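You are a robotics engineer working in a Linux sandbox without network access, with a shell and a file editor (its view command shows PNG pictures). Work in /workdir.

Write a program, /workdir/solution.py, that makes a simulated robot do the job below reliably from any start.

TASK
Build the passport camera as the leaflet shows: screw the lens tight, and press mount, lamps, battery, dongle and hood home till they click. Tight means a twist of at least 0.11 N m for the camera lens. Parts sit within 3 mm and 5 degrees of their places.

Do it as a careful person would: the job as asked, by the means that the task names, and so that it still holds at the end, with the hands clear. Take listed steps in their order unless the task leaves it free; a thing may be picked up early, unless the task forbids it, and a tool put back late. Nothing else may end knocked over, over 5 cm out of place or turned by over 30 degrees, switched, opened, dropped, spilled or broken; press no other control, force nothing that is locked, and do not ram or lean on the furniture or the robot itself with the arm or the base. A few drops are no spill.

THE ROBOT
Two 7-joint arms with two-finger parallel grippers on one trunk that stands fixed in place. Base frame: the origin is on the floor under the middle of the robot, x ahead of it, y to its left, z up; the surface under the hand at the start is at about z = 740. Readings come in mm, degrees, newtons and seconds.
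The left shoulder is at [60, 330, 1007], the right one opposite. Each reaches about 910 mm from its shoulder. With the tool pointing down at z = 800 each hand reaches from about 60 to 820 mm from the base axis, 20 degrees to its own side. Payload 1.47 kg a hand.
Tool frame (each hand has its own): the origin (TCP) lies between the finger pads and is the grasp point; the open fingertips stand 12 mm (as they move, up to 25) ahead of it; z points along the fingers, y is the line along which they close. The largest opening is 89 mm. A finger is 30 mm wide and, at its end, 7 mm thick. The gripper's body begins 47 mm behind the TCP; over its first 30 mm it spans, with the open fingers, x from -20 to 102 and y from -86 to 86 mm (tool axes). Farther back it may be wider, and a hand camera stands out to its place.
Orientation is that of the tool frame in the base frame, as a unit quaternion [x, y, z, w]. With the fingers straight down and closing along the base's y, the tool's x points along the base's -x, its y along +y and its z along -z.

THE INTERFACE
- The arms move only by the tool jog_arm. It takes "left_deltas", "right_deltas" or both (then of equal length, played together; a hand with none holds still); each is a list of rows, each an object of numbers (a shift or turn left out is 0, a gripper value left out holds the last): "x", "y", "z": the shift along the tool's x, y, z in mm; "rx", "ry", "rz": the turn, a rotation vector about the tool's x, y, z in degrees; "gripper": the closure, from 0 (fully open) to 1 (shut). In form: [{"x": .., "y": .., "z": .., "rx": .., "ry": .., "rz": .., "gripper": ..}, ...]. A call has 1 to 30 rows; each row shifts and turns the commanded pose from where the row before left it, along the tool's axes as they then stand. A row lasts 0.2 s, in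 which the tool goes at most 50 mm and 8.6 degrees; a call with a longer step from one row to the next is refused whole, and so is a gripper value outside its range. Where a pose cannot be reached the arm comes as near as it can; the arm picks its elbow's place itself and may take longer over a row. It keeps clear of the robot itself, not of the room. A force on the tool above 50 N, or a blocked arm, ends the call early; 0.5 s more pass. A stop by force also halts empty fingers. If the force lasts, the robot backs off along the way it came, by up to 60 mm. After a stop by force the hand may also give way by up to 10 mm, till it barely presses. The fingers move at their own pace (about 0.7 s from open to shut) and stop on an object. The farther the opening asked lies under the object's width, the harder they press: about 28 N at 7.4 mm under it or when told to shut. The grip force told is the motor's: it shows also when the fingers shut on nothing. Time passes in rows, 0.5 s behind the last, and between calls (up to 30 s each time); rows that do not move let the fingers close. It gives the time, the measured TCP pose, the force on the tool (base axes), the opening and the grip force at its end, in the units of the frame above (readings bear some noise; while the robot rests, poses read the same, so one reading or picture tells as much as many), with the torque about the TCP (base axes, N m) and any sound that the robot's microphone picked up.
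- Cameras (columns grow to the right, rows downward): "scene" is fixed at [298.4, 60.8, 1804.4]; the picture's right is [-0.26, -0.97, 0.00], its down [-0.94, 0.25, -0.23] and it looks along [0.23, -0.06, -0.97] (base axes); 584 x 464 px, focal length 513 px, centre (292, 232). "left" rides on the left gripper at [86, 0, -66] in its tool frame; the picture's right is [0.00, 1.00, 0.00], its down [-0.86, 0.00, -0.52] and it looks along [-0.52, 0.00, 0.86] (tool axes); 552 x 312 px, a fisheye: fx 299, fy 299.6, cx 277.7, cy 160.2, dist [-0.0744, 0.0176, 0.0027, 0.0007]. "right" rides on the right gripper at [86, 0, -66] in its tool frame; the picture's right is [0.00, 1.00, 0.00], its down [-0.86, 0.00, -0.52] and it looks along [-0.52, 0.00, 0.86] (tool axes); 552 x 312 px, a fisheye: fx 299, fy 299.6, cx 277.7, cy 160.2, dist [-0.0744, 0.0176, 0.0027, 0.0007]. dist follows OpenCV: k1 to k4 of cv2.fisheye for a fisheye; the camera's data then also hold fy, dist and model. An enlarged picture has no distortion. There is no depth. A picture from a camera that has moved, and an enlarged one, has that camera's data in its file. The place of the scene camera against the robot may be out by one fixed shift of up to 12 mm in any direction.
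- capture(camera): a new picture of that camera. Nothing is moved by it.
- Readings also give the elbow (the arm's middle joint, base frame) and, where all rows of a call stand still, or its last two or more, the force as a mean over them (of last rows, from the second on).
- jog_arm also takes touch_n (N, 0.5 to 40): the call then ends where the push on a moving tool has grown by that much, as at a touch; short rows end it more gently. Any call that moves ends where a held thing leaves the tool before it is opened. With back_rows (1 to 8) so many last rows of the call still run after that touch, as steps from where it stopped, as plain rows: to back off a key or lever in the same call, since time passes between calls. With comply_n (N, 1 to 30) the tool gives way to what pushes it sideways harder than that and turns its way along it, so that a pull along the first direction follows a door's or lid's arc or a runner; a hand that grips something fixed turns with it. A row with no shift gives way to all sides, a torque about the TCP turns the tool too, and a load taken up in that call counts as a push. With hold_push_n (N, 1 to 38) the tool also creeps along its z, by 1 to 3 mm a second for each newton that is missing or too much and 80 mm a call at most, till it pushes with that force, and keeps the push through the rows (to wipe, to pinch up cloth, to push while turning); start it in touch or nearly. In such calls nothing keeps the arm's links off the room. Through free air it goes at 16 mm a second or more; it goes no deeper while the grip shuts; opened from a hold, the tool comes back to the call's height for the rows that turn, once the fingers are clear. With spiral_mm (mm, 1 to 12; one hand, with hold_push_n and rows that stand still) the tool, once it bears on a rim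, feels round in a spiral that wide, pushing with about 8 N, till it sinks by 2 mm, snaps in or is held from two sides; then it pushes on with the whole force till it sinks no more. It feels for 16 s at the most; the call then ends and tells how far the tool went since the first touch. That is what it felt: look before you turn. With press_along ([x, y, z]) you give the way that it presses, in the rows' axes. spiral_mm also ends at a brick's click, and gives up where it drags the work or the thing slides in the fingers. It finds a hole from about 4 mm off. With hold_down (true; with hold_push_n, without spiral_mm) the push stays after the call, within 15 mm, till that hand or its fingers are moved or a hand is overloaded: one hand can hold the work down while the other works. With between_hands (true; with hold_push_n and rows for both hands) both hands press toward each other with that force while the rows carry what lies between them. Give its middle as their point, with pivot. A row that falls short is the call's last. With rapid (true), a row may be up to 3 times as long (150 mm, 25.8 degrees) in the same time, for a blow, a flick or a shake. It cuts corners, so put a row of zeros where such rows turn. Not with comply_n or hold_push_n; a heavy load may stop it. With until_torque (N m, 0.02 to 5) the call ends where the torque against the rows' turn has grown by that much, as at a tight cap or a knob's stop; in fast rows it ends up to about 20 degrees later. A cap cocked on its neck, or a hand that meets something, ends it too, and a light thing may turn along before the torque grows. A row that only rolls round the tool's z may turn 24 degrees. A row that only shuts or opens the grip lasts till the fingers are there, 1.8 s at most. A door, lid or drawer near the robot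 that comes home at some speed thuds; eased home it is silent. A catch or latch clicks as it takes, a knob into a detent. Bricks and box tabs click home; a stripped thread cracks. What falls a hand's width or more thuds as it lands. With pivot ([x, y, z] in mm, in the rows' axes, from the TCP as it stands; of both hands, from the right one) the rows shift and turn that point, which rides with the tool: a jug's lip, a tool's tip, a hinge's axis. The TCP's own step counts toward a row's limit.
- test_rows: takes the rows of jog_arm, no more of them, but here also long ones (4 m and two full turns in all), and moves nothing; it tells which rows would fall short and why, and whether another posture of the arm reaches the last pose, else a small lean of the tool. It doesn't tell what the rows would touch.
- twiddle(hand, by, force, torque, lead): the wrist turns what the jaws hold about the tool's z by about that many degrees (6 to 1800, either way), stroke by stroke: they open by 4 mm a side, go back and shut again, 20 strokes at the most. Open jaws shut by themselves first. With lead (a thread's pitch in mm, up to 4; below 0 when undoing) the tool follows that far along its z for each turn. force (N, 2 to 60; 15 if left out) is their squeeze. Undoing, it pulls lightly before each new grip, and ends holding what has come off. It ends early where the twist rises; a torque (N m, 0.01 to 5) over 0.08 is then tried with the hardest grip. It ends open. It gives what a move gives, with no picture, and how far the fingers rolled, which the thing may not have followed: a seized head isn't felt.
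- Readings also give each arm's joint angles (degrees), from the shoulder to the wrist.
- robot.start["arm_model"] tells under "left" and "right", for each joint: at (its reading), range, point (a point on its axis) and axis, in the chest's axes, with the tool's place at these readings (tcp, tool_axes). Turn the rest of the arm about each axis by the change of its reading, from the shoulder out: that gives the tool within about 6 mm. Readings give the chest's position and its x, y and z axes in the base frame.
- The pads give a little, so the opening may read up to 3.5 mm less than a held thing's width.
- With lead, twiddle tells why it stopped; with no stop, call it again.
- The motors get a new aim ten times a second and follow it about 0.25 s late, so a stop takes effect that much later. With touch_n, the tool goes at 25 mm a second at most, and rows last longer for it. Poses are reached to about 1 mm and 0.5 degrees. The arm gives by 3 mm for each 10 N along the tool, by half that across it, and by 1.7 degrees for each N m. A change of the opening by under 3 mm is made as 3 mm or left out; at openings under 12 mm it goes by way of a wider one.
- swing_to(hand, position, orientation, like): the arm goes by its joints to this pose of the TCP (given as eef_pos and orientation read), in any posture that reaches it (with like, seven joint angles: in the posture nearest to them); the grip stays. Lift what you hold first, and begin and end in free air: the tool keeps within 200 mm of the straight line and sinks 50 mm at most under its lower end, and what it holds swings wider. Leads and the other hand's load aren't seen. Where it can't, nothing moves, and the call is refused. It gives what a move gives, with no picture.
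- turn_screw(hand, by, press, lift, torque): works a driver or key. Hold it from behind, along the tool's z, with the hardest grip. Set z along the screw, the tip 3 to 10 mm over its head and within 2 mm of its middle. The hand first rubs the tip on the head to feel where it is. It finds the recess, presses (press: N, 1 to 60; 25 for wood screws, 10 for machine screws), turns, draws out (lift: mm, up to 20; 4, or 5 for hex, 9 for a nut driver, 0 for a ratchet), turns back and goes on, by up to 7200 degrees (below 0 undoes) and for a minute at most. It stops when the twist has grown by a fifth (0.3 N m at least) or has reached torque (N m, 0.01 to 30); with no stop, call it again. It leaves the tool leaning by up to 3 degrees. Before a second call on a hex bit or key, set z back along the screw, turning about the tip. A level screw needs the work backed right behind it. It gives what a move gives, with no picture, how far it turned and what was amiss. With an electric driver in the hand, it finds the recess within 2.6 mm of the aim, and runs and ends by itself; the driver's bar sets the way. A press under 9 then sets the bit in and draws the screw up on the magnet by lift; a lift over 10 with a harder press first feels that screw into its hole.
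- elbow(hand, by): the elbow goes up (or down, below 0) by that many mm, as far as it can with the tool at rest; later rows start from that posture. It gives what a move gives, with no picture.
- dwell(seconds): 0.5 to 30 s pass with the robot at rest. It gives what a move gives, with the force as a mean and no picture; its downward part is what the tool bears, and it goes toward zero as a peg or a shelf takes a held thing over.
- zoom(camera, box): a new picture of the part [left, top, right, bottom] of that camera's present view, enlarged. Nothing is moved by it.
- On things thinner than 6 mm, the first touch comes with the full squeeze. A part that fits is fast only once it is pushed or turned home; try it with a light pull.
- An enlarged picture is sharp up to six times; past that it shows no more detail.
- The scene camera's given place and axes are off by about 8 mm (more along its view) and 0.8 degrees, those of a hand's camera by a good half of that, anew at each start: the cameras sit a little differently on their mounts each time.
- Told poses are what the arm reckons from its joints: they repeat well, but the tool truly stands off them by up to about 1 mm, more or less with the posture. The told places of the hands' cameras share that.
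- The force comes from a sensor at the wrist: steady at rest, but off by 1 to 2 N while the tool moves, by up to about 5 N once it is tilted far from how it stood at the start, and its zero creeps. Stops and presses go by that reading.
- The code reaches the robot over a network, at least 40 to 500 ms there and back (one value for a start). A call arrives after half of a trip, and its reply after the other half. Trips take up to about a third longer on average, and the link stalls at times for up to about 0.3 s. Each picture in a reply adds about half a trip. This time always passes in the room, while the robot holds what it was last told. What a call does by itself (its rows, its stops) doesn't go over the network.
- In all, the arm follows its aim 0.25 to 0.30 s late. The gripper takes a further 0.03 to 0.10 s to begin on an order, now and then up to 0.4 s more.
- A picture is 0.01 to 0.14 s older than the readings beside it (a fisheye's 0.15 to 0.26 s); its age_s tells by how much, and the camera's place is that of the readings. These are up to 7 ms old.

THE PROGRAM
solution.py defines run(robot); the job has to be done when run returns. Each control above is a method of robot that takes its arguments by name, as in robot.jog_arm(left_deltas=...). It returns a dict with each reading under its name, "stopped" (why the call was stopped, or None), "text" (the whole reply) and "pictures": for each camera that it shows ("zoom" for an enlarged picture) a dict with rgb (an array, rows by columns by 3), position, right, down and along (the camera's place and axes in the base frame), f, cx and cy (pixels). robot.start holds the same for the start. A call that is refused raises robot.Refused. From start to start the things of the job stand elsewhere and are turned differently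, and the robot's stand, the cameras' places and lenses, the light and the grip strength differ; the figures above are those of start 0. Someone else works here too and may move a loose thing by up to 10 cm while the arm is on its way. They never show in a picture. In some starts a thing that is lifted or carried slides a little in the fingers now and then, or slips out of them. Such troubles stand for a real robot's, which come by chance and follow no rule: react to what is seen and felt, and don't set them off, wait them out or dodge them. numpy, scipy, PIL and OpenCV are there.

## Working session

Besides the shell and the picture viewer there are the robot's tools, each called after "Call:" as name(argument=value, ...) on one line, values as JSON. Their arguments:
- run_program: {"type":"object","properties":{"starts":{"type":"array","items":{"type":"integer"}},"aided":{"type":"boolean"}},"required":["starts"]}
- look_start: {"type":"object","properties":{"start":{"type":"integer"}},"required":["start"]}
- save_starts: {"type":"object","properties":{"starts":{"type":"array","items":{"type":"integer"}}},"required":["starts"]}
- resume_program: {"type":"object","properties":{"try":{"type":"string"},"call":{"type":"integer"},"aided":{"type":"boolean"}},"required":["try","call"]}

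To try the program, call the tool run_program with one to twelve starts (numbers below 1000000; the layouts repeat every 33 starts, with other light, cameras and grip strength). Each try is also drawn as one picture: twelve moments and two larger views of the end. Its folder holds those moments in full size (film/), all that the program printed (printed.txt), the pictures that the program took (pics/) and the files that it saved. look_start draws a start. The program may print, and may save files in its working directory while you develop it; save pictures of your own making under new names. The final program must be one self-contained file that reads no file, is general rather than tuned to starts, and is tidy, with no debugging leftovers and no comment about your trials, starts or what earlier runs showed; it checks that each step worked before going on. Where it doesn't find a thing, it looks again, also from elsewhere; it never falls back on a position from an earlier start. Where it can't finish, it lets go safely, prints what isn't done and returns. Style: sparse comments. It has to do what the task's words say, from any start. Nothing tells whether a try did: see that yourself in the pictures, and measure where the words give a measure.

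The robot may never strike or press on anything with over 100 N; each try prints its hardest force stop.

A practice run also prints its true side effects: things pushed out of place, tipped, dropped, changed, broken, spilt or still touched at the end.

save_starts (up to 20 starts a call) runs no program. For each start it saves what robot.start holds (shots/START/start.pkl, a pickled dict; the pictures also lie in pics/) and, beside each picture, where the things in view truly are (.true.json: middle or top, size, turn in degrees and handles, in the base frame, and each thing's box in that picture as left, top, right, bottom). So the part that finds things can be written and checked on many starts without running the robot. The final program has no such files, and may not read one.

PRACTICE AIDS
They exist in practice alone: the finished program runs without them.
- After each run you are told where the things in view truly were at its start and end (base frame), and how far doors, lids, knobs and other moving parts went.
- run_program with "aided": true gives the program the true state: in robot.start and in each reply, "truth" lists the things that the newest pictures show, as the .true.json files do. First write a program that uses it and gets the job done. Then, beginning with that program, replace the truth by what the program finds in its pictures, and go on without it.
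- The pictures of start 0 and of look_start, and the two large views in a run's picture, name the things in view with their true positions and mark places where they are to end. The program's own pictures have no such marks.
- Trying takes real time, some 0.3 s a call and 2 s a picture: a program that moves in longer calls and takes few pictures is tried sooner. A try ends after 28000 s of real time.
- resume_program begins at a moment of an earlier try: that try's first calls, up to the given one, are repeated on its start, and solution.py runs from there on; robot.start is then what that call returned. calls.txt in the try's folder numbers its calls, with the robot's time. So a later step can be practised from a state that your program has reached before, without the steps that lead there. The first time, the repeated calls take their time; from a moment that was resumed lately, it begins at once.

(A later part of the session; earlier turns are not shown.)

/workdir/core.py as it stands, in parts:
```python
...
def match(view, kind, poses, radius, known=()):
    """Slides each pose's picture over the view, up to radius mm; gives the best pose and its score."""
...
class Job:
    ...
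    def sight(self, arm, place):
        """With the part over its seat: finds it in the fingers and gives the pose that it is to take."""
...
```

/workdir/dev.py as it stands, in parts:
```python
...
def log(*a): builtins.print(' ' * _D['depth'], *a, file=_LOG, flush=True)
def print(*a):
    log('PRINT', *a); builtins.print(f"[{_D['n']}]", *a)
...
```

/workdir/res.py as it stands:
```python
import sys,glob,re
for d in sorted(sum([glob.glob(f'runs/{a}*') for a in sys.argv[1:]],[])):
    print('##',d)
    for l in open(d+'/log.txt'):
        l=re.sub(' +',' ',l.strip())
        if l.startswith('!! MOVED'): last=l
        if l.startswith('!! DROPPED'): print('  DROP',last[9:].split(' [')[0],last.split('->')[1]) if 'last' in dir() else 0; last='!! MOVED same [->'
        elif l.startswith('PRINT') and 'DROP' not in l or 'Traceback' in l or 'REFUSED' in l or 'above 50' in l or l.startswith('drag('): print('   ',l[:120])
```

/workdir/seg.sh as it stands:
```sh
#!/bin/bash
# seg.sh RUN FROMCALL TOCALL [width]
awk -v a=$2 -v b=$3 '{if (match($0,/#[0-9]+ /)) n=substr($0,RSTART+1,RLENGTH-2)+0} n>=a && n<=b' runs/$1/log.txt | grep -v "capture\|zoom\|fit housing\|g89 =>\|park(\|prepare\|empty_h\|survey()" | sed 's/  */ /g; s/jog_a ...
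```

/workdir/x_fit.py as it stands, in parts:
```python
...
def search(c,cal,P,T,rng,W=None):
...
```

```bash
cd /workdir && cat > t40.py <<'EOF'
import glob,re,sys
kind=sys.argv[1]
for f in sorted(glob.glob('runs/*/log.txt')):
    if int(f[5:8])<15: continue
    L=open(f).read().split('\n'); cur=None; last=None
    for i,l in enumerate(L):
        m=re.search(r'==== INSTALL (\w+)',l)
        if m: cur=m[1]
        m=re.search(r'#(\d+) .*=> <([-\d.]+),([-\d.]+),([-\d.]+) y(-?\d+) p(-?\d+)>',l)
        if m: last=float(m[4]); pitch=m[6]; n=m[1]
        m=re.search(r'-> <[-\d.]+,[-\d.]+,([-\d.]+) .* hold .* at <[-\d.]+,[-\d.]+,([-\d.]+) ',l)
        if m and cur==kind:
            home=last-(float(m[2])-float(m[1])); hs=[]; res=''
            for k in L[i+1:i+16]:
                mm=re.search(r'hold_push_n=(\d+).*=> <([-\d.]+),([-\d.]+),([-\d.]+)',k)
                if mm: hs.append(f"{float(mm[4])-home:.1f}")
                if 'enclosed' in k: res+=' E'
                if re.search(r' 1r g\d',k): res+=' released'; break
                if 'sight(' in k: break
            fin=next((k.strip() for k in L[i:] if re.match(r'\s*-> [-\d.]+ *$',k) or 'SETBACK' in k),'')
            print(f[5:-8],n,'p'+pitch,' '.join(hs),res,fin[:50])
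EOF
python t40.py filter
```

```text
017_start1 68 p-0 2.8 2.8  released -> -0.25
017_start4 75 p7 5.0 2.6 2.5  released -> -0.95
017_start5 76 p7 7.1 1.6 1.6  released -> -0.95
017_start7 77 p7 2.1 2.2  released -> 0.45
018_start10 84 p7 2.7 2.7 2.8  released -> 0.15
018_start11 73 p0 2.4 2.4 2.4  released -> -0.15
018_start5 83 p7 6.7 2.7 1.8 1.7 1.9  released -> -1.05
018_start6 83 p7 2.9 3.0 3.0  released -> -0.45
018_start7 85 p7 2.9 2.9 3.0  released -> 0.15
018_start8 74 p0 1.9 1.9 2.0  released -> -0.75
018_start9 77 p7 2.3 2.3 2.4  released -> -0.10
019_start10 187 p-0 6.1 6.1 3.5 3.3 3.4  released -> 0.05
019_start11 79 p0 3.5 3.5 3.5  released -> -0.25
019_start4 88 p-0 2.5 2.5 2.5  released -> -0.95
019_start8 103 p0 6.2 6.1 4.2 4.1 4.2  released -> -0.65
020_start12 77 p14 3.4 3.3 3.5  released -> -0.18
020_start13 89 p-0 2.5 2.5 2.5  released -> -0.15
020_start14 88 p-0 3.0 3.0 3.1  released -> -0.35
020_start15 117 p0 3.4 3.4 3.3  released -> 0.05
020_start16 77 p-0 4.0 4.0 4.1  released -> 0.40
020_start17 116 p0 3.3 3.3 3.4  released -> -1.15
020_start18 78 p0 3.9 3.8 3.9  released -> -0.45
020_start19 90 p0 3.8 3.8 3.8  released -> -0.15
022_start0 177 p14 3.8 3.7 3.9  released -> 0.05
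022_start12 156 p14 3.7 3.6 3.7  released -> 0
022_start13 327 p0 3.1 3.1 3.1  released -> 0
022_start16 246 p0 3.8 3.8 3.8  released -> 0.50
023_start0 186 p0 3.8 3.7 3.6  released -> 0.05
023_start13 166 p-0 3.1 3.1 3.5  released -> 0
023_start16 170 p-0 2.8 2.8 2.9  released -> 0.40
024_start12 226 p14 4.9 5.0 5.0 4.9 5.1  E -> 0
024_start12 240 p15 4.5 4.5 4.5 4.5 4.6  E released -> 0
024_start13 195 p0 2.8 2.8 2.8  released -> 0
024_start16 167 p0 2.6 2.6 2.7  released -> 0.40
024_start7 186 p7 3.5 3.5 3.6  released -> 0.05
025_start1 86 p-0 4.0 4.0 4.0  released -> 0
025_start2 80 p0 4.0 4.0 4.0 4.0 4.1  released -> 0.05
025_start3 92 p0 3.1 3.0 3.1  released -> 0
025_start5 93 p-0 2.4 2.4 2.4  released -> 0
029_start12 82 p14 4.4 4.6 4.6 4.5 4.7  E SETBACK in insert: the filter does not go into its
029_start12 96 p15 4.9 5.0 5.1 4.9 5.0  E SETBACK in insert: the filter does not go into its
029_start12 110 p15 5.0 5.0 5.0 4.9 5.0  E SETBACK in insert: the filter does not go into its
029_start12 124 p15 4.9 4.9 4.8 4.7 4.9  E SETBACK in insert: the filter does not go into its
029_start12 165 p-0 4.0 4.0 4.0 4.0 4.0  released -> 0.10
029_start14 93 p-0 2.3 2.3 2.3  released -> 0
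029_start16 87 p-0 4.5 4.5 4.5 4.5 4.5  E released -> 0.40
029_start5 94 p-0 6.5 6.3 2.5 2.4 2.5  released -> 0
029_start6 113 p7 3.9 3.9 3.9  released -> 0
029_start9 85 p-0 4.0 4.0 3.8 3.8 3.8  released -> 0
```

```bash
cd /workdir && ./seg.sh 029_start16 345 425 190; ./seg.sh 029_start12 340 353 190
```

```text
 #345 650s R 5r P=2 => <588.5,-179.6,835.0 y0 p0> w0.0 F[1.5, 1.6, 2.0] 
 #346 652s R 5r => <587.9,-180.8,858.6 y0 p-0> w0.0 F[0.0, 0.3, 0.1] 
 -> 0.45 
 ==== DONE dongle TRUE [589.0, -178.0, 788.0] yaw90.0 tilt1 z[766.0, 810.0] want [ 590.1 -178.2 766. ] TRUE [634.0, -90.0, 760.0] yaw-90.0 tilt0 z[740.0, 781.0]
 ==== INSTALL lens [-30. 0. 39.] after call 346
 take( lens<433.6,261.9,740.0 yaw0.0 z1.000> (-30.00 0.00 38.60))
 choose -> (Plan(3.2 l <433.6,261.9,779.8 y-15 p0> w42 o56 -> <635.1,-60.2,778.6 yaw-30.0 z1.000>) True) 
 #347 657s R 20r => <329.0,-529.9,958.0 y-30 p0> w0.0 F[0.3, 0.4, 0.3] 
 #348 661s L 17r g56 => <433.3,262.8,829.1 y-15 p0> w56.1 F[-0.5, 0.8, 0.6] 
 examine( L lens<433.6,261.9,740.0 yaw0.0 z1.000>)
 -> False lens<432.6,260.7,739.9 yaw-0.0 z1.000>TRUE [432.0, 261.0, 762.0] yaw92.0 tilt0 z[740.0, 784.0]
 choose -> (Plan(2.6 l <432.6,260.7,779.7 y-15 p0> w42 o56 -> <635.1,-60.2,778.6 yaw-30.0 z1.000>) True) 
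 #350 662s L 3r g56 => <432.6,260.8,829.4 y-15 p0> w56.1 F[-0.4, 0.7, 0.7] 
 #351 666s L 14r T=5 => <433.1,261.2,780.1 y-15 p0> w56.1 F[-0.6, 0.9, 0.3] 
 #352 667s L 1r g34 => <433.1,261.2,780.2 y-15 p0> w42.0 F[-0.7, 1.0, 0.3] 
 -> (Plan(2.6 l <432.6,260.7,779.7 y-15 p0> w42 o56 -> <635.1,-60.2,778.6 yaw-30.0 z1.000>) True) 
 insert( L <635.1,-60.2,778.6 yaw-30.0 z1.000> (-30.00 0.00 38.60))
 !! MOVED camera lens [432.0, 262.0, 762.0] yaw92.0 -> [452.0, 364.0, 762.0] yaw-121.0 tilt180
 #353 669s L 19r => <443.1,243.2,847.4 y-17 p0> w33.6 F[-0.9, 0.7, 0.1] 6 : the held thing left the tool
 SETBACK in insert: the part slipped out of the fingers
 PRINT Looking again: the part slipped out of the fingers
 #354 670s L 5r => <442.5,243.2,872.2 y-17 p0> w33.6 F[-0.7, 0.9, 0.4] 
 #362 686s L 24r => <329.9,529.4,959.5 y30 p-0> w88.5 F[-0.8, 0.7, 0.2] 
 -> None housing <635.8,-90.6,740.0 yaw-89.2 z1.000> loose hoo(776,239):1.16 len(453,363):0.79 clutter 1892 cpu2.2
 ==== INSTALL lens [-30. 0. 39.] after call 369
 take( lens<453.1,362.7,784.0 y0 p0> (-30.00 0.00 38.60))
 #370 704s R 24r => <329.2,-529.4,959.3 y-30 p0> w88.8 F[0.0, 0.4, 0.3] 
 #371 707s L 14r g40 => <452.6,362.7,850.3 y0 p-0> w39.9 F[-0.7, 0.6, 0.4] 
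 examine( L lens<453.1,362.7,784.0 y0 p0>)
 #373 712s L 18r => <453.0,362.7,850.5 y100 p0> w39.9 F[-0.8, 0.7, 0.5] 
 #375 720s L 30r => <453.1,362.8,850.6 y-98 p-0> w39.9 F[-0.8, 0.7, 0.2] 
 #376 721s L 2r => <453.1,362.7,850.6 y-100 p-0> w39.9 F[-0.6, 0.7, 0.2] 
 -> True lens<453.0,363.5,783.6 y-0 p0>TRUE [452.0, 364.0, 762.0] yaw-121.0 tilt180 z[740.0, 784.0] cpu7.3
 choose -> (Plan(25.6 l <463.3,363.5,774.8 y0 p-38> w42 o56 -> <358.0,360.0,761.4 yaw-90.0 z0.000>) False) cpu1.9
 #378 734s L 23r g56 => <463.1,363.3,824.4 y0 p-38> w56.1 F[-0.9, 0.7, 0.5] 
 #379 737s L 14r T=5 => <463.8,363.4,775.0 y0 p-38> w56.1 F[-0.7, 0.8, 0.4] 
 #380 738s L 1r g34 => <463.7,363.4,774.9 y0 p-38> w41.7 F[-0.8, 0.6, 0.5] 
 -> (Plan(25.6 l <463.3,363.5,774.8 y0 p-38> w42 o56 -> <358.0,360.0,761.4 yaw-90.0 z0.000>) False) cpu9.3
 set_down( L <358.0,360.0,761.4 yaw-90.0 z0.000>)
 #381 745s L 24r => <367.2,359.2,802.2 y-0 p51> w41.7 F[-0.7, 0.9, -0.5] J[ 126 35 -109 178 161 37 -131] 
 #382 747s L 7r T=5 => <367.3,358.9,782.7 y-0 p51> w41.7 F[-0.7, 1.0, -0.4] J[ 115 30 -100 177 166 42 -138] 
 #383 749s L 10r T=4.00 => <366.9,359.7,771.8 y0 p52> w41.7 F[-1.2, 0.9, 0.4] J[ 107 27 -95 177 169 46 -144] 9 : TOUCH
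 #384 750s L 1r g56 => <366.5,358.7,771.8 y0 p52> w56.1 F[-0.6, 1.1, 0.3] J[ 108 27 -95 177 170 46 -144] 
 #385 752s L 5r => <367.1,358.9,807.5 y0 p52> w56.1 F[-0.8, 0.9, 0.4] J[ 129 37 -111 179 161 36 -130] 
 take( lens<358.0,360.0,761.4 yaw-90.0 z0.000> (-30.00 0.00 38.60))
 #386 754s L 5r => <367.1,358.7,849.5 y0 p52> w56.1 F[-0.7, 1.0, 0.4] J[ 154 38 -143 178 151 20 -132] 
 #387 756s L 12r g40 => <371.5,359.2,849.8 y-0 p34> w39.9 F[-0.8, 0.9, 0.5] J[ 175 28 -160 174 95 1 -79] left hand out of reach, approached as far as the arm can: row 6 (row 6: the arm would
 #388 756s L 15r => <371.3,359.3,849.9 y-0 p34> w39.9 F[-1.0, 1.1, 0.4] J[ 175 28 -160 174 96 1 -79] left hand out of reach, approached as far as the arm can: row 1 (row 1: the arm would mee
 #389 757s L 11r => <371.3,359.3,849.9 y-0 p34> w39.9 F[-0.8, 1.0, 0.2] J[ 175 28 -160 174 96 1 -79] left hand out of reach, approached as far as the arm can: row 1 (row 1: the arm would mee
 #390 761s L swing_to position=(520.00 280.00 1000.00) => <520.3,279.9,1000.7 y0 p-0> w39.9 F[-0.9, 0.7, 0.1] J[ 7 -2 -1 114 0 68 6] 
 #391 765s L 15r g40 => <379.4,360.3,850.8 y0 p-0> w39.9 F[-0.8, 0.9, 0.4] 
 examine( L lens<358.0,360.0,761.4 yaw-90.0 z0.000>)
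 #393 770s L 18r => <379.8,360.1,850.1 y100 p0> w39.9 F[-0.8, 0.9, 0.3] 
 #395 777s L 30r => <379.9,359.6,850.2 y-98 p0> w39.9 F[-0.6, 0.9, 0.2] 
 #396 778s L 2r => <380.0,359.6,850.2 y-100 p0> w39.9 F[-0.8, 1.0, 0.2] 
 -> True lens<358.1,362.2,760.9 yaw90.7 z-0.000>TRUE [380.0, 362.0, 761.0] yaw-90.0 tilt90 z[733.0, 789.0] cpu9.3
 choose -> (Plan(5.5 l <390.5,362.6,774.1 y1 p-38> w42 o56 -> <380.0,360.0,740.0 yaw90.0 z1.000>) False) 
 #398 792s L 23r g56 => <390.4,363.4,823.8 y1 p-38> w56.1 F[-0.6, 0.6, 0.2] 
 #399 795s L 14r T=5 => <390.3,363.0,773.8 y1 p-38> w56.1 F[-0.8, 0.7, 0.4] 
 #400 797s L 1r g34 => <390.4,362.8,774.0 y1 p-38> w41.7 F[-0.7, 0.4, 0.4] 
 -> (Plan(5.5 l <390.5,362.6,774.1 y1 p-38> w42 o56 -> <380.0,360.0,740.0 yaw90.0 z1.000>) False) cpu9.8
 set_down( L <380.0,360.0,740.0 yaw90.0 z1.000>)
 !! MOVED camera lens [379.0, 363.0, 761.0] yaw-89.0 -> [355.0, 362.0, 761.0] yaw-90.0 tilt90
 #401 799s L 24r => <390.5,362.4,838.3 y1 p-36> w33.9 F[-0.9, 0.7, 0.2] 5 : the held thing left the tool
 SETBACK in set_down: the part slipped out of the fingers
 PRINT Looking again: the part slipped out of the fingers
 #402 801s L 5r => <390.5,362.4,863.9 y1 p-36> w33.9 F[-0.8, 0.7, 0.0] 
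 -> None housing <636.5,-88.6,740.0 yaw-89.7 z1.000> loose hoo(775,237):1.00 len(354,362):0.62 clutter 1867 cpu3.0
 ==== INSTALL lens [-30. 0. 39.] after call 416
 take( lens<375.7,362.3,761.4 yaw-90.0 z0.000> (-30.00 0.00 38.60))
 #417 828s L 21r g40 => <354.1,362.7,850.5 y15 p-0> w39.6 F[-0.8, 0.8, 0.2] 
 examine( L lens<375.7,362.3,761.4 yaw-90.0 z0.000>)
 #419 834s L 18r => <354.4,362.7,850.4 y115 p-0> w39.6 F[-0.8, 1.1, 0.2] 
 #421 842s L 30r => <353.8,362.1,849.9 y-82 p0> w39.6 F[-0.7, 0.7, 0.4] J[ 61 -58 -68 156 -57 69 -45] 
 #422 843s L 2r => <354.2,362.3,850.7 y-85 p0> w39.6 F[-0.7, 0.8, 0.3] J[ 61 -58 -68 156 -57 69 -47] 
 -> True lens<333.5,362.2,761.0 yaw89.7 z-0.000>TRUE [355.0, 362.0, 761.0] yaw-90.0 tilt90 z[732.0, 790.0] cpu10.3
 choose -> (Plan(5.5 l <365.9,362.0,774.2 y-0 p-38> w42 o56 -> <380.0,360.0,740.0 yaw90.0 z1.000>) False) 
 #424 856s L 21r g56 => <366.0,362.3,823.7 y-0 p-38> w56.4 F[-0.8, 0.7, 0.2] J[ 114 -31 -114 125 -24 84 18] 
 #425 860s L 14r T=5 => <367.7,362.4,774.0 y-0 p-38> w56.4 F[-0.9, 0.5, 0.4] J[ 120 -37 -122 126 -30 78 21] 
 #340 652s R 1r g41 => <664.9,71.3,806.6 y-1 p14> w41.2 F[-0.1, -0.2, -0.2] 
 #341 654s R 5r => <664.1,70.1,827.0 y-1 p14> w41.2 F[-0.5, 0.3, -0.7] 
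 press( battery (88.00 30.00 26))
 #342 655s R 2r => <664.0,70.4,839.7 y-1 p14> w41.2 F[-0.1, 0.3, 0.2] 
 #343 658s R 7r g0 => <673.1,73.3,840.8 y15 p14> w0.0 F[-0.2, 0.4, -0.1] 
 #345 659s R 2r => <672.6,74.2,827.4 y15 p14> w0.0 F[-0.1, 0.4, 0.0] 
 #346 661s R 12r T=4.00 => <672.4,74.4,819.3 y15 p14> w0.0 F[-0.4, -0.3, -0.1] 8 : TOUCH
 #347 662s R 5r P=5 => <672.3,74.5,819.3 y15 p14> w0.0 F[-0.4, -0.3, 6.2] 
 #348 664s R 5r P=10 => <672.3,74.5,819.3 y15 p14> w0.0 F[-1.7, -0.7, 10.3] 
 #349 666s R 5r P=18 => <672.0,74.3,819.3 y15 p15> w0.0 F[1.2, 0.3, 17.5] 
 #350 668s R 5r P=24 => <672.4,74.5,818.8 y15 p15> w0.0 F[-0.2, 0.1, 23.9] 
 #351 669s R 5r P=28 => <672.4,74.3,815.6 y15 p15> w0.0 F[-2.7, -1.8, 5.0] heard: snap | 5 : the force on the tool passed its limit at 56 N (the readings are from after the stop)
 #352 671s R 5r P=2 => <672.7,74.4,815.6 y15 p15> w0.0 F[-1.3, -0.5, 3.0] 
 #353 672s R 5r => <672.0,73.8,838.9 y15 p15> w0.0 F[0.1, 0.1, -0.5] 
 -> 0.35 
 ==== DONE battery TRUE [664.0, 71.0, 777.0] yaw-91.0 tilt0 z[766.0, 788.0] want [664. 72.3 766. ] TRUE [692.0, -17.0, 760.0] yaw89.0 tilt0 z[740.0, 781.0]
 ==== INSTALL dongle [ 88. -45. 26.] after call 353
 take( dongle<718.6,-188.7,746.0 yaw0.0 z0.000> (88.00 -45.00 26))
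 choose -> (Plan(7.4 r <718.6,-224.4,770.6 y-90 p-38> w18.6 o33 -> <739.0,70.4,766.0 yaw88.5 z1.000>) True) 
```

```bash
cd /workdir && grep -H "passed its limit" runs/*/log.txt | sed 's/runs\///; s/\/log.txt: */ /; s/=>.*heard/heard/; s/(the read.*//; s/the force on the tool passed its//' | cut -c1-150; echo; grep -h "snap" runs/*/log.txt | grep -o "hold_push_n=[0-9]*\|touch_n=[0-9]*" | sort | uniq -c
```

```text
012_start0 #231 494s R jog_arm 0.0 heard: snap | stops so far: 1, the hardest at 54 N | stopped in row 5 (right hand):  limit at 54 N 
012_start2 #260 503s R jog_arm 4.0 heard: snap | stops so far: 1, the hardest at 50 N | stopped in row 3 (right hand):  limit at 50 N 
018_start4 #80 142s L jog_arm 1r g0 => <644.9,188.7,770.4 y-15 p7> w0.0 F[-0.5, -0.1, -0.3]  1 :  limit at 50 N 
018_start6 #362 620s R jog_arm 5r hold_push_n=28 heard: snap |  3 :  limit at 50 N 
019_start10 #164 324s L jog_arm 5r hold_push_n=20 => <501.0,71.9,793.4 y20 p23> w52.3 F[0.0, -0.6, 1.4]  4 :  limit at 50 N 
020_start13 #381 710s L jog_arm 5r hold_push_n=28 heard: snap |  3 :  limit at 50 N 
020_start16 #313 549s R jog_arm 5r hold_push_n=28 heard: snap |  3 :  limit at 50 N 
020_start16 #360 639s R jog_arm 5r hold_push_n=28 heard: snap |  5 :  limit at 50 N 
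020_start17 #161 291s R jog_arm 5r hold_push_n=28 heard: snap |  2 :  limit at 50 N 
024_start7 #732 1847s R jog_arm 5r hold_push_n=24 heard: snap |  5 :  limit at 50 N 
025_start1 #383 753s R jog_arm 5r hold_push_n=28 heard: snap |  4 :  limit at 50 N 
025_start2 #333 639s R jog_arm 5r hold_push_n=24 heard: snap |  4 :  limit at 50 N 
025_start5 #420 869s L jog_arm 5r hold_push_n=24 heard: snap |  5 :  limit at 50 N 
029_start12 #351 669s R jog_arm 5r hold_push_n=28 heard: snap |  5 :  limit at 56 N 

     63 hold_push_n=14
      9 hold_push_n=18
    156 hold_push_n=20
     91 hold_push_n=24
     77 hold_push_n=28
      5 hold_push_n=30
      5 hold_push_n=32
      1 hold_push_n=38
      2 hold_push_n=4
      9 hold_push_n=5
      1 hold_push_n=7
```

```bash
cd /workdir && grep -H "heard:[^|]*pop" runs/0{17,18,19,20,22,23,24,25,29}*/log.txt | sed 's/runs\///; s/\/log.txt: */ /' | cut -c1-230; ls runs | grep -c "^0\(19\|20\|25\|29\)"; grep -h -o "heard: [^|]*" runs/0{19,20,25,29}*/log.txt | sort | uniq -c; ls *.png v/*.png 2>/dev/null | head -50
```

```text
017_start4 #131 285s L twiddle  by=-700 force=3 lead=-1.00 torque=0.14 => <499.9,142.7,812.3 y0 p-0> w41.6 F[-1.3, -0.5, 2.3] J[ 16  15   7 126  -2  39  25] heard: pop | fingers rolled: -83.0 | strokes: 2 | stopped: it has come of
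017_start5 #100 198s L jog_arm 9r touch_n=4.00 => <559.9,14.9,822.1 y-30 p-0> w41.6 F[-0.6, 0.1, -1.4] heard: pop | 6 : TOUCH
017_start7 #114 252s L jog_arm 15r until_torque=0.10 => <699.5,13.2,808.5 y-86 p0> w41.6 F[-0.1, -0.3, -0.1] heard: pop
017_start7 #132 302s L twiddle  by=-700 force=3 lead=-1.00 torque=0.14 => <699.8,12.5,812.5 y65 p0> w41.6 F[0.1, -0.9, -0.2] J[ 30  65 -10  42  10  73  89] heard: pop | fingers rolled: -151.0 | strokes: 2 | stopped: it has come of
018_start5 #369 729s L jog_arm 10r touch_n=4.00 => <560.7,15.0,822.5 y-45 p0> w41.6 F[-0.9, -0.1, -1.6] heard: pop | 7 : TOUCH
018_start8 #380 685s L jog_arm 10r touch_n=4.00 => <463.6,19.5,821.6 y-45 p-0> w42.0 F[0.2, 0.1, 0.4] heard: pop | 8 : TOUCH
019_start4 #366 722s L twiddle  by=600 force=3 torque=0.18 lead=1.00 => <501.2,142.5,808.9 y142 p-0> w41.6 F[-0.1, -1.1, 0.9] J[ -24   23   48  125  -26   42 -177] heard: pop | fingers rolled: 240.0 | strokes: 2 | stopped: it has 
020_start12 #342 682s R twiddle  by=600 force=3 torque=0.18 lead=1.00 => <691.4,-47.4,809.8 y-141 p-0> w41.9 F[0.4, 0.1, -0.2] J[ 34  58 -20  58  18  67 157] heard: pop | fingers rolled: 390.0 | strokes: 3 | stopped: it has come o
020_start12 #451 900s R jog_arm 3r => <690.9,-47.9,869.9 y30 p7> w52.0 F[-0.1, 0.1, -0.8] heard: pop
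020_start12 #460 918s R jog_arm 5r hold_push_n=20 => <686.5,-49.6,848.9 y30 p8> w52.0 F[3.2, 2.4, 16.9] heard: pop
020_start14 #414 896s L twiddle  by=600 force=3 torque=0.18 lead=1.00 => <566.6,74.4,809.5 y-109 p-1> w41.7 F[-0.5, 0.1, 0.1] J[ 12  31  17 104 -12  47 -74] heard: pop | fingers rolled: 308.0 | strokes: 3 | stopped: it has come of
020_start15 #375 750s L twiddle  by=600 force=3 torque=0.18 lead=1.00 => <605.5,77.7,809.9 y-89 p0> w41.9 F[0.2, -0.2, 0.3] J[  8  37  20  94 -15  51 -55] heard: pop | fingers rolled: 109.0 | strokes: 2 | stopped: it has come off 
020_start16 #387 687s L jog_arm 1r g0 => <633.8,-60.4,809.5 y-79 p-0> w41.7 F[-0.7, 0.6, 0.3] heard: pop | 
020_start16 #434 854s L jog_arm 5r hold_push_n=32 => <638.0,-61.4,842.7 y-30 p15> w38.1 F[-1.9, 0.9, 2.5] heard: pop |  5 : the held thing left the tool
020_start19 #432 892s L twiddle  by=600 force=3 torque=0.18 lead=1.00 => <652.0,119.7,808.9 y165 p-0> w41.4 F[-0.2, -0.4, 0.7] J[   1   43   24   85  -20   56 -164] heard: pop | fingers rolled: 220.0 | strokes: 2 | stopped: it has
024_start13 #943 2211s L twiddle  by=600 force=3 torque=0.18 lead=1.00 => <646.0,169.8,809.6 y-20 p-0> w41.1 F[0.4, 1.2, -0.4] J[13 36  3 92 -3 51 -3] heard: pop | fingers rolled: 230.0 | strokes: 3 | stopped: it has come off its 
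024_start16 #791 1726s L jog_arm 7r touch_n=4.00 => <634.7,-60.6,821.2 y-45 p-0> w42.0 F[-1.6, 1.8, -1.1] heard: pop | 7 : TOUCH
024_start16 #843 1879s R jog_arm 3r => <636.6,-60.9,835.4 y15 p0> w41.1 F[0.7, -0.5, -1.6] heard: pop
024_start16 #885 1992s R jog_arm 9r => <632.1,-60.9,835.3 y59 p-0> w41.7 F[0.8, -0.1, -1.5] heard: pop
024_start7 #831 2174s L twiddle  by=600 force=3 torque=0.18 lead=1.00 => <687.3,19.6,809.8 y-92 p-0> w41.6 F[-0.1, 0.5, -0.6] J[ 19  59  14  54 -14  68 -60] heard: pop |  fingers rolled: 111.0 | strokes: 2 | stopped: it has come o
025_start1 #416 830s L twiddle  by=600 force=3 torque=0.18 lead=1.00 => <631.5,41.5,809.5 y-152 p-0> w41.6 F[-0.1, 0.1, 0.0] J[   9   46   26   81  -22   58 -113] heard: pop |  fingers rolled: 350.0 | strokes: 3 | stopped: it has 
029_start16 #492 1079s L jog_arm 13r touch_n=4.00 => <632.2,-59.7,858.0 y-45 p14> w51.6 F[-0.8, 1.1, 0.2] heard: pop | 8 : TOUCH
029_start6 #390 759s R twiddle  by=600 force=3 torque=0.18 lead=1.00 => <683.8,-10.5,809.0 y-138 p-0> w41.5 F[-0.5, 0.5, -0.1] J[ 36  60 -18  53  16  69 159] heard: pop | fingers rolled: 570.0 | strokes: 4 | stopped: it has come o
22
      2 heard: pop
     10 heard: pop 
    234 heard: snap
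     38 heard: snap 
      1 heard: thud 
v/a.png
v/b.png
v/d.png
```

```bash
cd /workdir && ./seg.sh 029_start16 440 515 260
```

```text
 #440 890s L 17r => <520.8,280.3,1000.2 y0 p0> w41.7 F[-1.1, 0.9, -0.6] J[ 80 -7 -71 114 -8 69 12] 
 #441 892s L swing_to position=(520.00 280.00 1000.00) => <520.0,279.7,999.4 y0 p0> w41.7 F[-0.8, 0.8, -0.6] J[ 15 -2 -8 114 -1 68 7] 
 #442 899s L 27r => <636.5,-57.7,833.7 y-45 p-0> w41.7 F[-1.2, 1.1, -0.5] 
 sight( L (-30.00 0.00 38.60))
 fit lens moved [ 0.7 -0.5 -0.1] turn [0.5 0.5 0. ] share 0.22
 fit lens moved [ 1.6 -1.3 -0.2] turn [1.7 1.9 0. ] share 0.41
 fit lens moved [-0.2 0.2 -5.5] turn [-0.2 -0. -0. ] share 0.79
 fit mount moved [-0.1 0.1 0. ] turn [-0. 0. -0.1] share 0.98
 -> <634.6,-60.6,778.8 yaw-45.1 z1.000> hold <-0.3,0.0,44.8 y0 p-0> at <636.3,-57.4,788.9 yaw-45.0 z1.000> TRUE [636.0, -57.0, 811.0] yaw-108.0 tilt0 z[789.0, 833.0] housing <634.8,-90.7,740.0 yaw-89.9 z1.000> TRUE [634.0, -90.0, 760.0] yaw-90.0 tilt0 z[740.0,
 #444 900s L 2r => <634.9,-60.8,836.2 y-45 p-0> w41.7 F[-1.1, 0.9, -0.6] 
 #445 902s L 7r T=4.00 => <634.7,-60.9,827.5 y-45 p-0> w41.7 F[-1.1, 1.2, -0.5] 
 #446 903s L 1r g49 => <634.8,-61.0,827.6 y-45 p-0> w48.9 F[-1.0, 1.2, 0.3] 
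 #447 904s L 5r => <634.8,-60.7,863.9 y-45 p-0> w48.9 F[-1.1, 1.2, 0.7] 
 press( lens (-30.00 0.00 38.60))
 #448 911s L 29r => <329.5,530.3,961.2 y30 p-0> w48.9 F[-1.1, 1.2, 0.6] 
 #449 915s R 18r g29 => <633.9,-60.5,872.4 y15 p0> w28.8 F[0.1, -0.2, 0.1] 
 #451 916s R 2r => <634.6,-59.9,858.4 y15 p0> w28.8 F[0.1, 0.0, 0.1] 
 #452 918s R 11r T=4.00 => <635.3,-59.5,851.2 y15 p0> w28.8 F[-0.2, -0.1, 0.8] 8 : TOUCH
 #453 920s R 5r P=5 => <634.7,-59.9,851.5 y15 p0> w28.8 F[1.1, 0.3, 5.4] 
 #454 922s R 5r P=2 => <634.7,-59.9,851.5 y15 p0> w28.8 F[0.5, 0.0, 2.8] 
 #455 923s R 5r => <634.6,-60.2,875.6 y15 p0> w28.8 F[0.5, 0.1, 0.3] 
 -> 4.02 
 screw( (-30.00 0.00 38.60))
 #456 926s R 9r g56 => <634.7,-59.6,859.7 y-20 p-0> w55.5 F[0.0, 0.0, 0.7] 
 fit lens moved [-0.4 0.1 2.8] turn [-0. -0. 0.] share 0.79
 #458 927s R 2r => <634.8,-60.1,854.6 y-20 p0> w55.5 F[0.0, 0.3, 0.2] 
 #459 930s R 13r T=5 => <635.0,-59.8,810.0 y-20 p0> w55.5 F[0.0, 0.1, 0.5] 
 #460 931s R 2r g54 => <635.0,-59.8,810.2 y-20 p0> w55.5 F[0.4, 0.1, 0.4] 
 #461 933s R 1r g0 => <634.8,-60.3,810.2 y-20 p0> w42.0 F[0.1, 0.0, 0.6] 
 #462 934s R 1r g54 => <634.8,-60.3,810.2 y-20 p0> w54.3 F[0.2, 0.0, 0.5] 
 #463 937s R 16r g54 => <635.0,-60.6,810.6 y70 p0> w54.3 F[0.1, 0.4, 0.3] 
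 #464 939s R 1r g0 => <634.7,-60.4,810.7 y70 p0> w42.0 F[0.1, 0.2, 0.5] 
 #465 940s R 1r g54 => <634.8,-60.4,810.7 y70 p0> w54.3 F[0.1, 0.2, 0.6] 
 #466 941s R 2r g54 => <634.7,-60.4,810.7 y70 p0> w54.3 F[0.2, 0.1, 0.4] 
 #467 982s R twiddle by=600 force=3 torque=0.18 lead=1.00 => <635.3,-60.2,809.8 y10 p-0> w63.3 F[-0.1, 0.0, 0.3] J[19 42 9 83 -7 56 19] fingers rolled: 600.0 | strokes: 5
 #468 983s R 1r g60 => <635.3,-60.2,809.8 y10 p-0> w60.3 F[0.1, 0.3, 0.3] 
 #469 986s R 12r g54 => <635.6,-61.2,810.0 y70 p-0> w54.3 F[0.0, 0.1, 0.4] 
 #470 1024s R twiddle by=600 force=3 torque=0.18 lead=1.00 => <634.9,-60.1,809.8 y3 p-0> w62.7 F[0.3, 0.1, 0.5] J[21 42 5 83 -4 55 25] fingers rolled: 477.0 | strokes: 5 | stopped: the twist at the wrist rose to the torque asked for
 #471 1025s R 1r g60 => <634.9,-60.1,809.8 y3 p-0> w59.7 F[0.4, 0.2, 0.4] 
 #472 1028s R 13r g54 => <635.1,-60.3,809.6 y70 p-0> w53.7 F[0.2, 0.2, 0.5] 
 #473 1040s R twiddle by=600 force=3 torque=0.18 lead=1.00 => <635.0,-59.8,809.8 y67 p-0> w61.5 F[0.1, 0.2, 0.5] J[ 13 43 17 83 -14 56 -34] fingers rolled: 1.0 | strokes: 2 | stopped: the twist at the wrist rose to the torque asked for
 #474 1041s R 1r g60 => <635.0,-59.8,809.8 y67 p-0> w61.5 F[-0.1, 0.1, 0.6] 
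 #475 1043s R 6r => <635.2,-59.2,865.0 y67 p-0> w61.5 F[-0.1, 0.3, 0.6] 
 -> True 
 press( lens (-30.00 0.00 38.60))
 #476 1045s R 8r g29 => <635.1,-61.0,872.6 y45 p-0> w28.8 F[0.0, 0.2, 0.5] 
 #478 1046s R 2r => <634.7,-60.0,857.4 y45 p-0> w28.8 F[0.3, 0.3, 0.8] 
 #479 1049s R 11r T=4.00 => <634.9,-60.5,848.4 y45 p-0> w28.8 F[-0.2, -0.2, 1.2] 10 : TOUCH
 #480 1050s R 5r P=5 => <634.7,-60.5,848.3 y45 p0> w28.8 F[1.1, 0.2, 4.2] 
 #481 1052s R 5r P=2 => <634.9,-60.4,848.4 y45 p0> w28.8 F[-0.3, -0.4, 3.2] 
 #482 1054s R 5r => <634.3,-60.7,873.2 y45 p0> w28.8 F[0.4, 0.4, 0.6] 
 -> 0.92 
 ==== DONE lens TRUE [634.0, -60.0, 801.0] yaw-104.0 tilt0 z[779.0, 823.0] want [634.9 -60.2 778.6] TRUE [634.0, -90.0, 760.0] yaw-90.0 tilt0 z[740.0, 781.0]
 ==== INSTALL hood [-30. 0. 75.] after call 482
 take( hood<775.1,237.4,740.0 yaw0.0 z1.000> (-30.00 0.00 75))
 choose -> (Plan(4.3 l <775.5,237.3,775.4 y-15 p14> w51.6 o66 -> <634.9,-60.2,815.0 yaw-30.0 z1.000>) True) 
 #483 1059s R 24r => <328.8,-528.6,959.9 y-30 p0> w28.8 F[0.1, -0.1, 0.9] 
 #484 1065s L 24r g66 => <773.6,236.6,824.0 y-15 p14> w65.7 F[-0.9, 1.3, 0.8] 
 examine( L hood<775.1,237.4,740.0 yaw0.0 z1.000>)
 -> False hood<774.4,238.3,740.2 yaw-0.0 z1.000>TRUE [774.0, 239.0, 752.0] yaw19.0 tilt0 z[740.0, 764.0]
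 choose -> (Plan(3.2 l <774.7,238.2,775.6 y-15 p14> w51.6 o66 -> <634.9,-60.2,815.0 yaw-30.0 z1.000>) True) 
 #486 1066s L 3r g66 => <773.1,238.1,825.5 y-15 p14> w65.7 F[-0.9, 1.3, 0.4] 
 #487 1070s L 14r T=5 => <773.2,237.8,775.7 y-15 p14> w65.7 F[-0.9, 1.4, 0.6] 
 #488 1072s L 1r g44 => <773.2,237.8,775.8 y-15 p14> w51.6 F[-1.0, 1.4, 0.7] 
 -> (Plan(3.2 l <774.7,238.2,775.6 y-15 p14> w51.6 o66 -> <634.9,-60.2,815.0 yaw-30.0 z1.000>) True) 
 insert( L <634.9,-60.2,815.0 yaw-30.0 z1.000> (-30.00 0.00 75))
 #489 1076s L 18r => <632.0,-60.1,869.3 y-45 p14> w51.6 F[-0.9, 1.4, 0.3] 
 sight( L (-30.00 0.00 75))
 fit hood moved [ 0.1 -0. 0.2] turn [ 0.4 0.4 -0. ] share 0.91
 fit lens moved [-0.1 0.1 -0.1] turn [-0. -0. -0.] share 0.55
 -> <635.0,-60.3,814.9 yaw-30.0 z1.000> hold <-7.5,-0.0,34.6 y-15 p14> at <632.6,-60.7,833.9 yaw-30.0 z1.000> TRUE [632.0, -60.0, 845.0] yaw-11.0 tilt0 z[833.0, 858.0] housing <635.0,-90.4,740.0 yaw-90.1 z1.000> TRUE [634.0, -90.0, 760.0] yaw-90.0 tilt0 z[740.
 #491 1077s L 2r => <632.2,-59.6,865.1 y-45 p14> w51.6 F[-0.9, 1.3, 0.5] 
 #492 1079s L 13r T=4.00 => <632.2,-59.7,858.0 y-45 p14> w51.6 F[-0.8, 1.1, 0.2] heard: pop | 8 : TOUCH
 #493 1081s L 5r P=5 => <632.5,-59.2,852.1 y-45 p14> w51.6 F[2.3, -0.6, 2.6] heard: snap
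 #494 1082s L 5r P=8 => <632.5,-59.3,851.8 y-45 p15> w51.6 F[1.5, 0.0, 6.9] 
 #495 1084s L 5r P=14 => <632.9,-59.2,851.5 y-45 p15> w51.6 F[-0.9, 0.8, 14.1] 
 #496 1086s L 5r P=20 => <632.9,-59.3,851.4 y-45 p16> w51.6 F[-1.0, 1.2, 19.7] 
 #497 1087s L 5r P=2 => <633.2,-59.5,851.7 y-45 p15> w51.6 F[-0.6, 1.0, 3.8] 
 #498 1088s L 1r g59 => <632.1,-59.2,848.6 y-45 p14> w58.8 F[-1.0, 1.2, 0.5] 
 #499 1090s L 5r => <632.4,-59.0,878.0 y-45 p14> w58.8 F[-1.0, 1.2, 0.4] 
 press( hood (-30.00 0.00 75))
 #500 1096s L 27r => <329.9,530.2,957.4 y30 p0> w58.8 F[-1.0, 0.9, 0.4] 
 #501 1101s R 23r g40 => <634.2,-59.8,887.6 y30 p-0> w39.9 F[0.2, -0.4, 0.6] 
 #503 1102s R 2r => <634.4,-59.4,876.8 y30 p-0> w39.9 F[0.2, 0.0, 0.4] 
 #504 1105s R 13r T=4.00 => <635.0,-59.0,864.7 y30 p-0> w39.6 F[0.2, -0.3, 1.6] 12 : TOUCH
 #505 1107s R 5r P=5 => <634.4,-59.5,864.6 y30 p0> w39.9 F[1.1, 0.4, 4.4] 
 #506 1108s R 5r P=10 => <634.7,-59.4,864.4 y30 p0> w40.5 F[-0.7, -0.2, 10.8] 
 #507 1111s R 5r P=18 => <633.9,-58.9,864.0 y30 p1> w40.8 F[2.5, 1.0, 16.4] 
 #508 1112s R 5r P=24 => <634.2,-59.1,864.4 y30 p1> w37.2 F[-1.9, -0.5, 25.2] 
 #509 1114s R 5r P=28 => <634.1,-59.4,863.9 y30 p2> w38.1 F[-2.6, -1.2, 29.8] 
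 #510 1115s R 5r P=32 => <633.6,-59.1,863.3 y30 p2> w38.4 F[-2.5, -0.3, 33.4] heard: snap
 #511 1117s R 5r P=2 => <634.5,-59.6,863.9 y30 p0> w36.0 F[-0.1, 1.5, 3.9] 
 #512 1118s R 5r => <634.3,-60.8,875.9 y30 p0> w39.6 F[-0.2, 0.0, 0.1] 3 : the held thing left the tool
 #513 1119s R 2r => <634.7,-59.2,888.9 y30 p0> w39.6 F[0.2, 0.1, 0.9] 
 -> 0.89 
 ==== DONE hood TRUE [634.0, -60.0, 827.0] yaw-10.0 tilt0 z[815.0, 839.0] want [635.1 -60.3 815. ] TRUE [634.0, -90.0, 760.0] yaw-90.0 tilt0 z[740.0, 781.0]
 #514 1121s R 5r => <634.2,-59.7,914.3 y30 p0> w39.6 F[0.2, -0.2, 0.8] 
 #515 1126s R 23r => <328.9,-529.2,959.3 y-30 p0> w39.6 F[0.3, 0.1, 0.5] 
 PRINT The camera is built.
 maxrss 240
```

```bash
cd /workdir && ./seg.sh 029_start6 365 408 400; cat mkres.py
```

```text
 #365 695s R 1r g34 => <538.7,69.6,778.8 y30 p0> w41.5 F[0.0, 0.0, 0.0] 
 -> (Plan(3.1 r <539.1,69.8,779.2 y30 p0> w42 o56 -> <684.2,-10.8,778.6 yaw-15.0 z1.000>) True) 
 insert( R <684.2,-10.8,778.6 yaw-15.0 z1.000> (-30.00 0.00 38.60))
 #366 698s R 13r => <683.7,-10.2,833.6 y16 p-0> w41.5 F[-0.1, 0.1, -1.3] 
 sight( R (-30.00 0.00 38.60))
 fit lens moved [-0.3 -0.1 0. ] turn [-0.1 -0.4 -0. ] share 0.74
 fit mount moved [-0.2 0.2 0. ] turn [-0. -0. -0.1] share 0.90
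 -> <683.5,-10.4,776.4 yaw-14.7 z1.000> hold <0.1,0.0,39.4 y30 p-0> at <683.8,-10.3,794.2 yaw-14.8 z1.000> TRUE [683.0, -10.0, 817.0] yaw29.0 tilt0 z[795.0, 839.0] housing <683.9,-40.6,740.0 yaw-89.7 z1.000> TRUE [684.0, -40.0, 760.0] yaw-90.0 tilt0 z[740.0, 781.0]
 #368 699s R 2r => <683.7,-10.3,828.1 y16 p-0> w41.5 F[-0.2, 0.2, -1.2] 
 #369 701s R 7r T=4.00 => <683.9,-10.3,820.3 y16 p-0> w41.5 F[0.2, 0.1, -0.2] 7 : TOUCH
 #370 702s R 1r g48 => <683.8,-10.3,820.3 y16 p-1> w49.0 F[-0.1, 0.1, -0.1] 
 #371 704s R 6r => <683.9,-10.2,863.3 y16 p-0> w49.0 F[-0.1, 0.1, -0.1] 
 press( lens (-30.00 0.00 38.60))
 #372 705s R 3r g29 => <684.2,-10.6,872.9 y15 p0> w28.9 F[-0.3, 0.2, 0.1] 
 #374 706s R 2r => <684.2,-11.1,858.4 y15 p0> w28.9 F[-0.1, 0.1, -0.1] 
 #375 709s R 11r T=4.00 => <684.3,-10.8,850.2 y15 p-0> w28.9 F[-0.4, -0.1, 0.5] 9 : TOUCH
 #376 710s R 5r P=5 => <683.8,-11.2,850.0 y15 p0> w29.2 F[0.6, 0.9, 5.0] 
 #377 712s R 5r P=2 => <684.0,-11.1,850.1 y15 p0> w29.2 F[-0.9, -0.4, 3.2] 
 #378 713s R 5r => <683.6,-11.1,873.5 y15 p0> w28.9 F[-0.3, 0.1, 0.1] 
 -> 2.62 
 screw( (-30.00 0.00 38.60))
 #379 716s R 9r g56 => <684.4,-10.8,859.7 y-18 p-0> w56.1 F[-0.3, 0.1, -0.1] 
 fit lens moved [-0.1 0.4 2.6] turn [-0. -0. 0.] share 0.80
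 #381 717s R 2r => <683.5,-10.7,855.7 y-18 p0> w56.1 F[-0.2, 0.2, 0.1] 
 #382 720s R 13r T=5 => <683.4,-11.0,809.1 y-18 p-0> w56.1 F[-0.2, 0.1, -0.1] 
 #383 721s R 2r g54 => <683.4,-10.9,810.1 y-18 p-0> w52.7 F[-0.1, 0.0, 0.0] 
 #384 722s R 1r g0 => <683.6,-10.0,810.2 y-18 p-0> w41.5 F[0.7, 2.5, 1.6] 
 #385 723s R 1r g54 => <683.4,-10.8,809.9 y-18 p-0> w54.4 F[0.0, 0.2, 0.0] 
 #386 727s R 16r g54 => <683.5,-9.6,809.6 y72 p0> w54.4 F[-0.2, 0.2, -0.2] 
 #387 729s R 1r g0 => <684.0,-9.9,809.8 y72 p0> w41.5 F[-0.1, 0.3, -0.1] 
 #388 730s R 1r g54 => <684.0,-10.0,809.8 y72 p0> w54.4 F[-0.2, 0.2, -0.1] 
 #389 731s R 2r g54 => <684.0,-10.0,809.8 y72 p0> w54.4 F[-0.1, 0.2, -0.1] 
 #390 759s R twiddle by=600 force=3 torque=0.18 lead=1.00 => <683.8,-10.5,809.0 y-138 p-0> w41.5 F[-0.5, 0.5, -0.1] J[ 36 60 -18 53 16 69 159] heard: pop | fingers rolled: 570.0 | strokes: 4 | stopped: it has come off its thread and is still held
 #391 760s R 1r g60 => <683.9,-10.5,809.1 y-138 p-0> w60.5 F[-0.3, 0.2, -0.2] J[ 36 60 -18 53 16 69 159] heard: snap
 #392 763s R 13r => <683.4,-10.9,808.4 y-69 p0> w60.5 F[-0.1, 0.3, -0.1] 
 #393 769s R 24r g54 => <683.6,-10.5,810.9 y72 p0> w54.4 F[0.0, 0.2, -0.1] 
 #394 806s R twiddle by=600 force=3 torque=0.18 lead=1.00 => <683.7,-10.0,810.7 y-22 p-0> w61.9 F[-0.2, 0.4, -0.1] J[27 59 0 53 0 68 49] fingers rolled: 495.0 | strokes: 5 | stopped: the twist at the wrist rose to the torque asked for
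 #395 807s R 1r g60 => <683.7,-10.0,810.7 y-22 p-0> w59.2 F[-0.2, 0.3, 0.0] 
 #396 811s R 17r g54 => <683.3,-10.2,810.4 y72 p-0> w54.1 F[-0.1, 0.3, 0.0] 
 #397 823s R twiddle by=600 force=3 torque=0.18 lead=1.00 => <684.0,-10.3,811.0 y67 p-0> w61.9 F[-0.2, 0.2, 0.0] J[ 20 60 14 53 -13 69 -34] fingers rolled: 1.0 | strokes: 2 | stopped: the twist at the wrist rose to the torque asked for
 #398 823s R 1r g60 => <684.0,-10.3,811.0 y67 p-0> w58.8 F[-0.3, 0.3, -0.1] 
 #399 825s R 6r => <683.8,-10.7,866.2 y67 p-0> w58.8 F[-0.2, 0.2, 0.0] 
 -> True 
 press( lens (-30.00 0.00 38.60))
 #400 827s R 8r g29 => <683.7,-10.4,872.2 y45 p-0> w28.9 F[-0.1, 0.3, 0.1] 
 #402 828s R 2r => <684.7,-10.1,857.7 y45 p-0> w28.9 F[-0.2, 0.4, -0.1] 
 #403 831s R 11r T=4.00 => <685.0,-10.6,847.1 y45 p-0> w28.9 F[-0.4, 0.2, 0.7] 11 : TOUCH
 #404 833s R 5r P=5 => <684.8,-10.7,846.9 y45 p0> w29.2 F[0.6, 0.9, 5.3] 
 #405 834s R 5r P=2 => <685.0,-10.7,847.0 y45 p0> w29.2 F[-0.8, -0.2, 2.9] 
 #406 836s R 5r => <684.5,-10.1,870.1 y45 p-0> w28.9 F[0.0, 0.3, -0.1] 
 -> 0 
 ==== DONE lens TRUE [684.0, -10.0, 800.0] yaw28.0 tilt0 z[778.0, 822.0] want [684.6 -10.7 778.6] TRUE [684.0, -40.0, 760.0] yaw-90.0 tilt0 z[740.0, 781.0]
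 ==== INSTALL hood [-30. 0. 75.] after call 406
 take( hood<833.6,273.4,740.0 yaw0.0 z1.000> (-30.00 0.00 75))
 choose -> (Plan(5.2 l <834.0,273.4,776.4 y0 p22> w51.6 o66 -> <684.6,-10.7,815.0 yaw-30.0 z1.000>) True) 
 #407 842s R 28r => <330.3,-531.4,959.6 y-30 p0> w28.9 F[-0.1, 0.4, -0.1] 
 #408 848s L 25r g66 => <834.2,273.6,826.1 y0 p22> w66.0 F[-1.0, -0.8, -0.9] 
 examine( L hood<833.6,273.4,740.0 yaw0.0 z1.000>)
# mkres.py RUNDIR CALL : builds solution.py that resumes from the state saved after that call
import sys,pickle,zlib,base64,os,glob
d=sorted(glob.glob(f'runs/{sys.argv[1]}*'))[0]
S=pickle.load(open(d+'/log.pkl','rb'))['states'];n=int(sys.argv[2]);st=S[n]
for a in st[1]['arms']:
    w=a[1]['wide'][1];w['shot']=dict(w['shot'],rgb=w['shot']['rgb']*0)
open('v/res.py','w').write(f"RESUME = {base64.b64encode(zlib.compress(pickle.dumps((n,st)))).decode()!r}\n")
os.system('./build.sh dev.py v/res.py '+' '.join(sys.argv[3:]));print(d,n,os.path.getsize('solution.py'))
```

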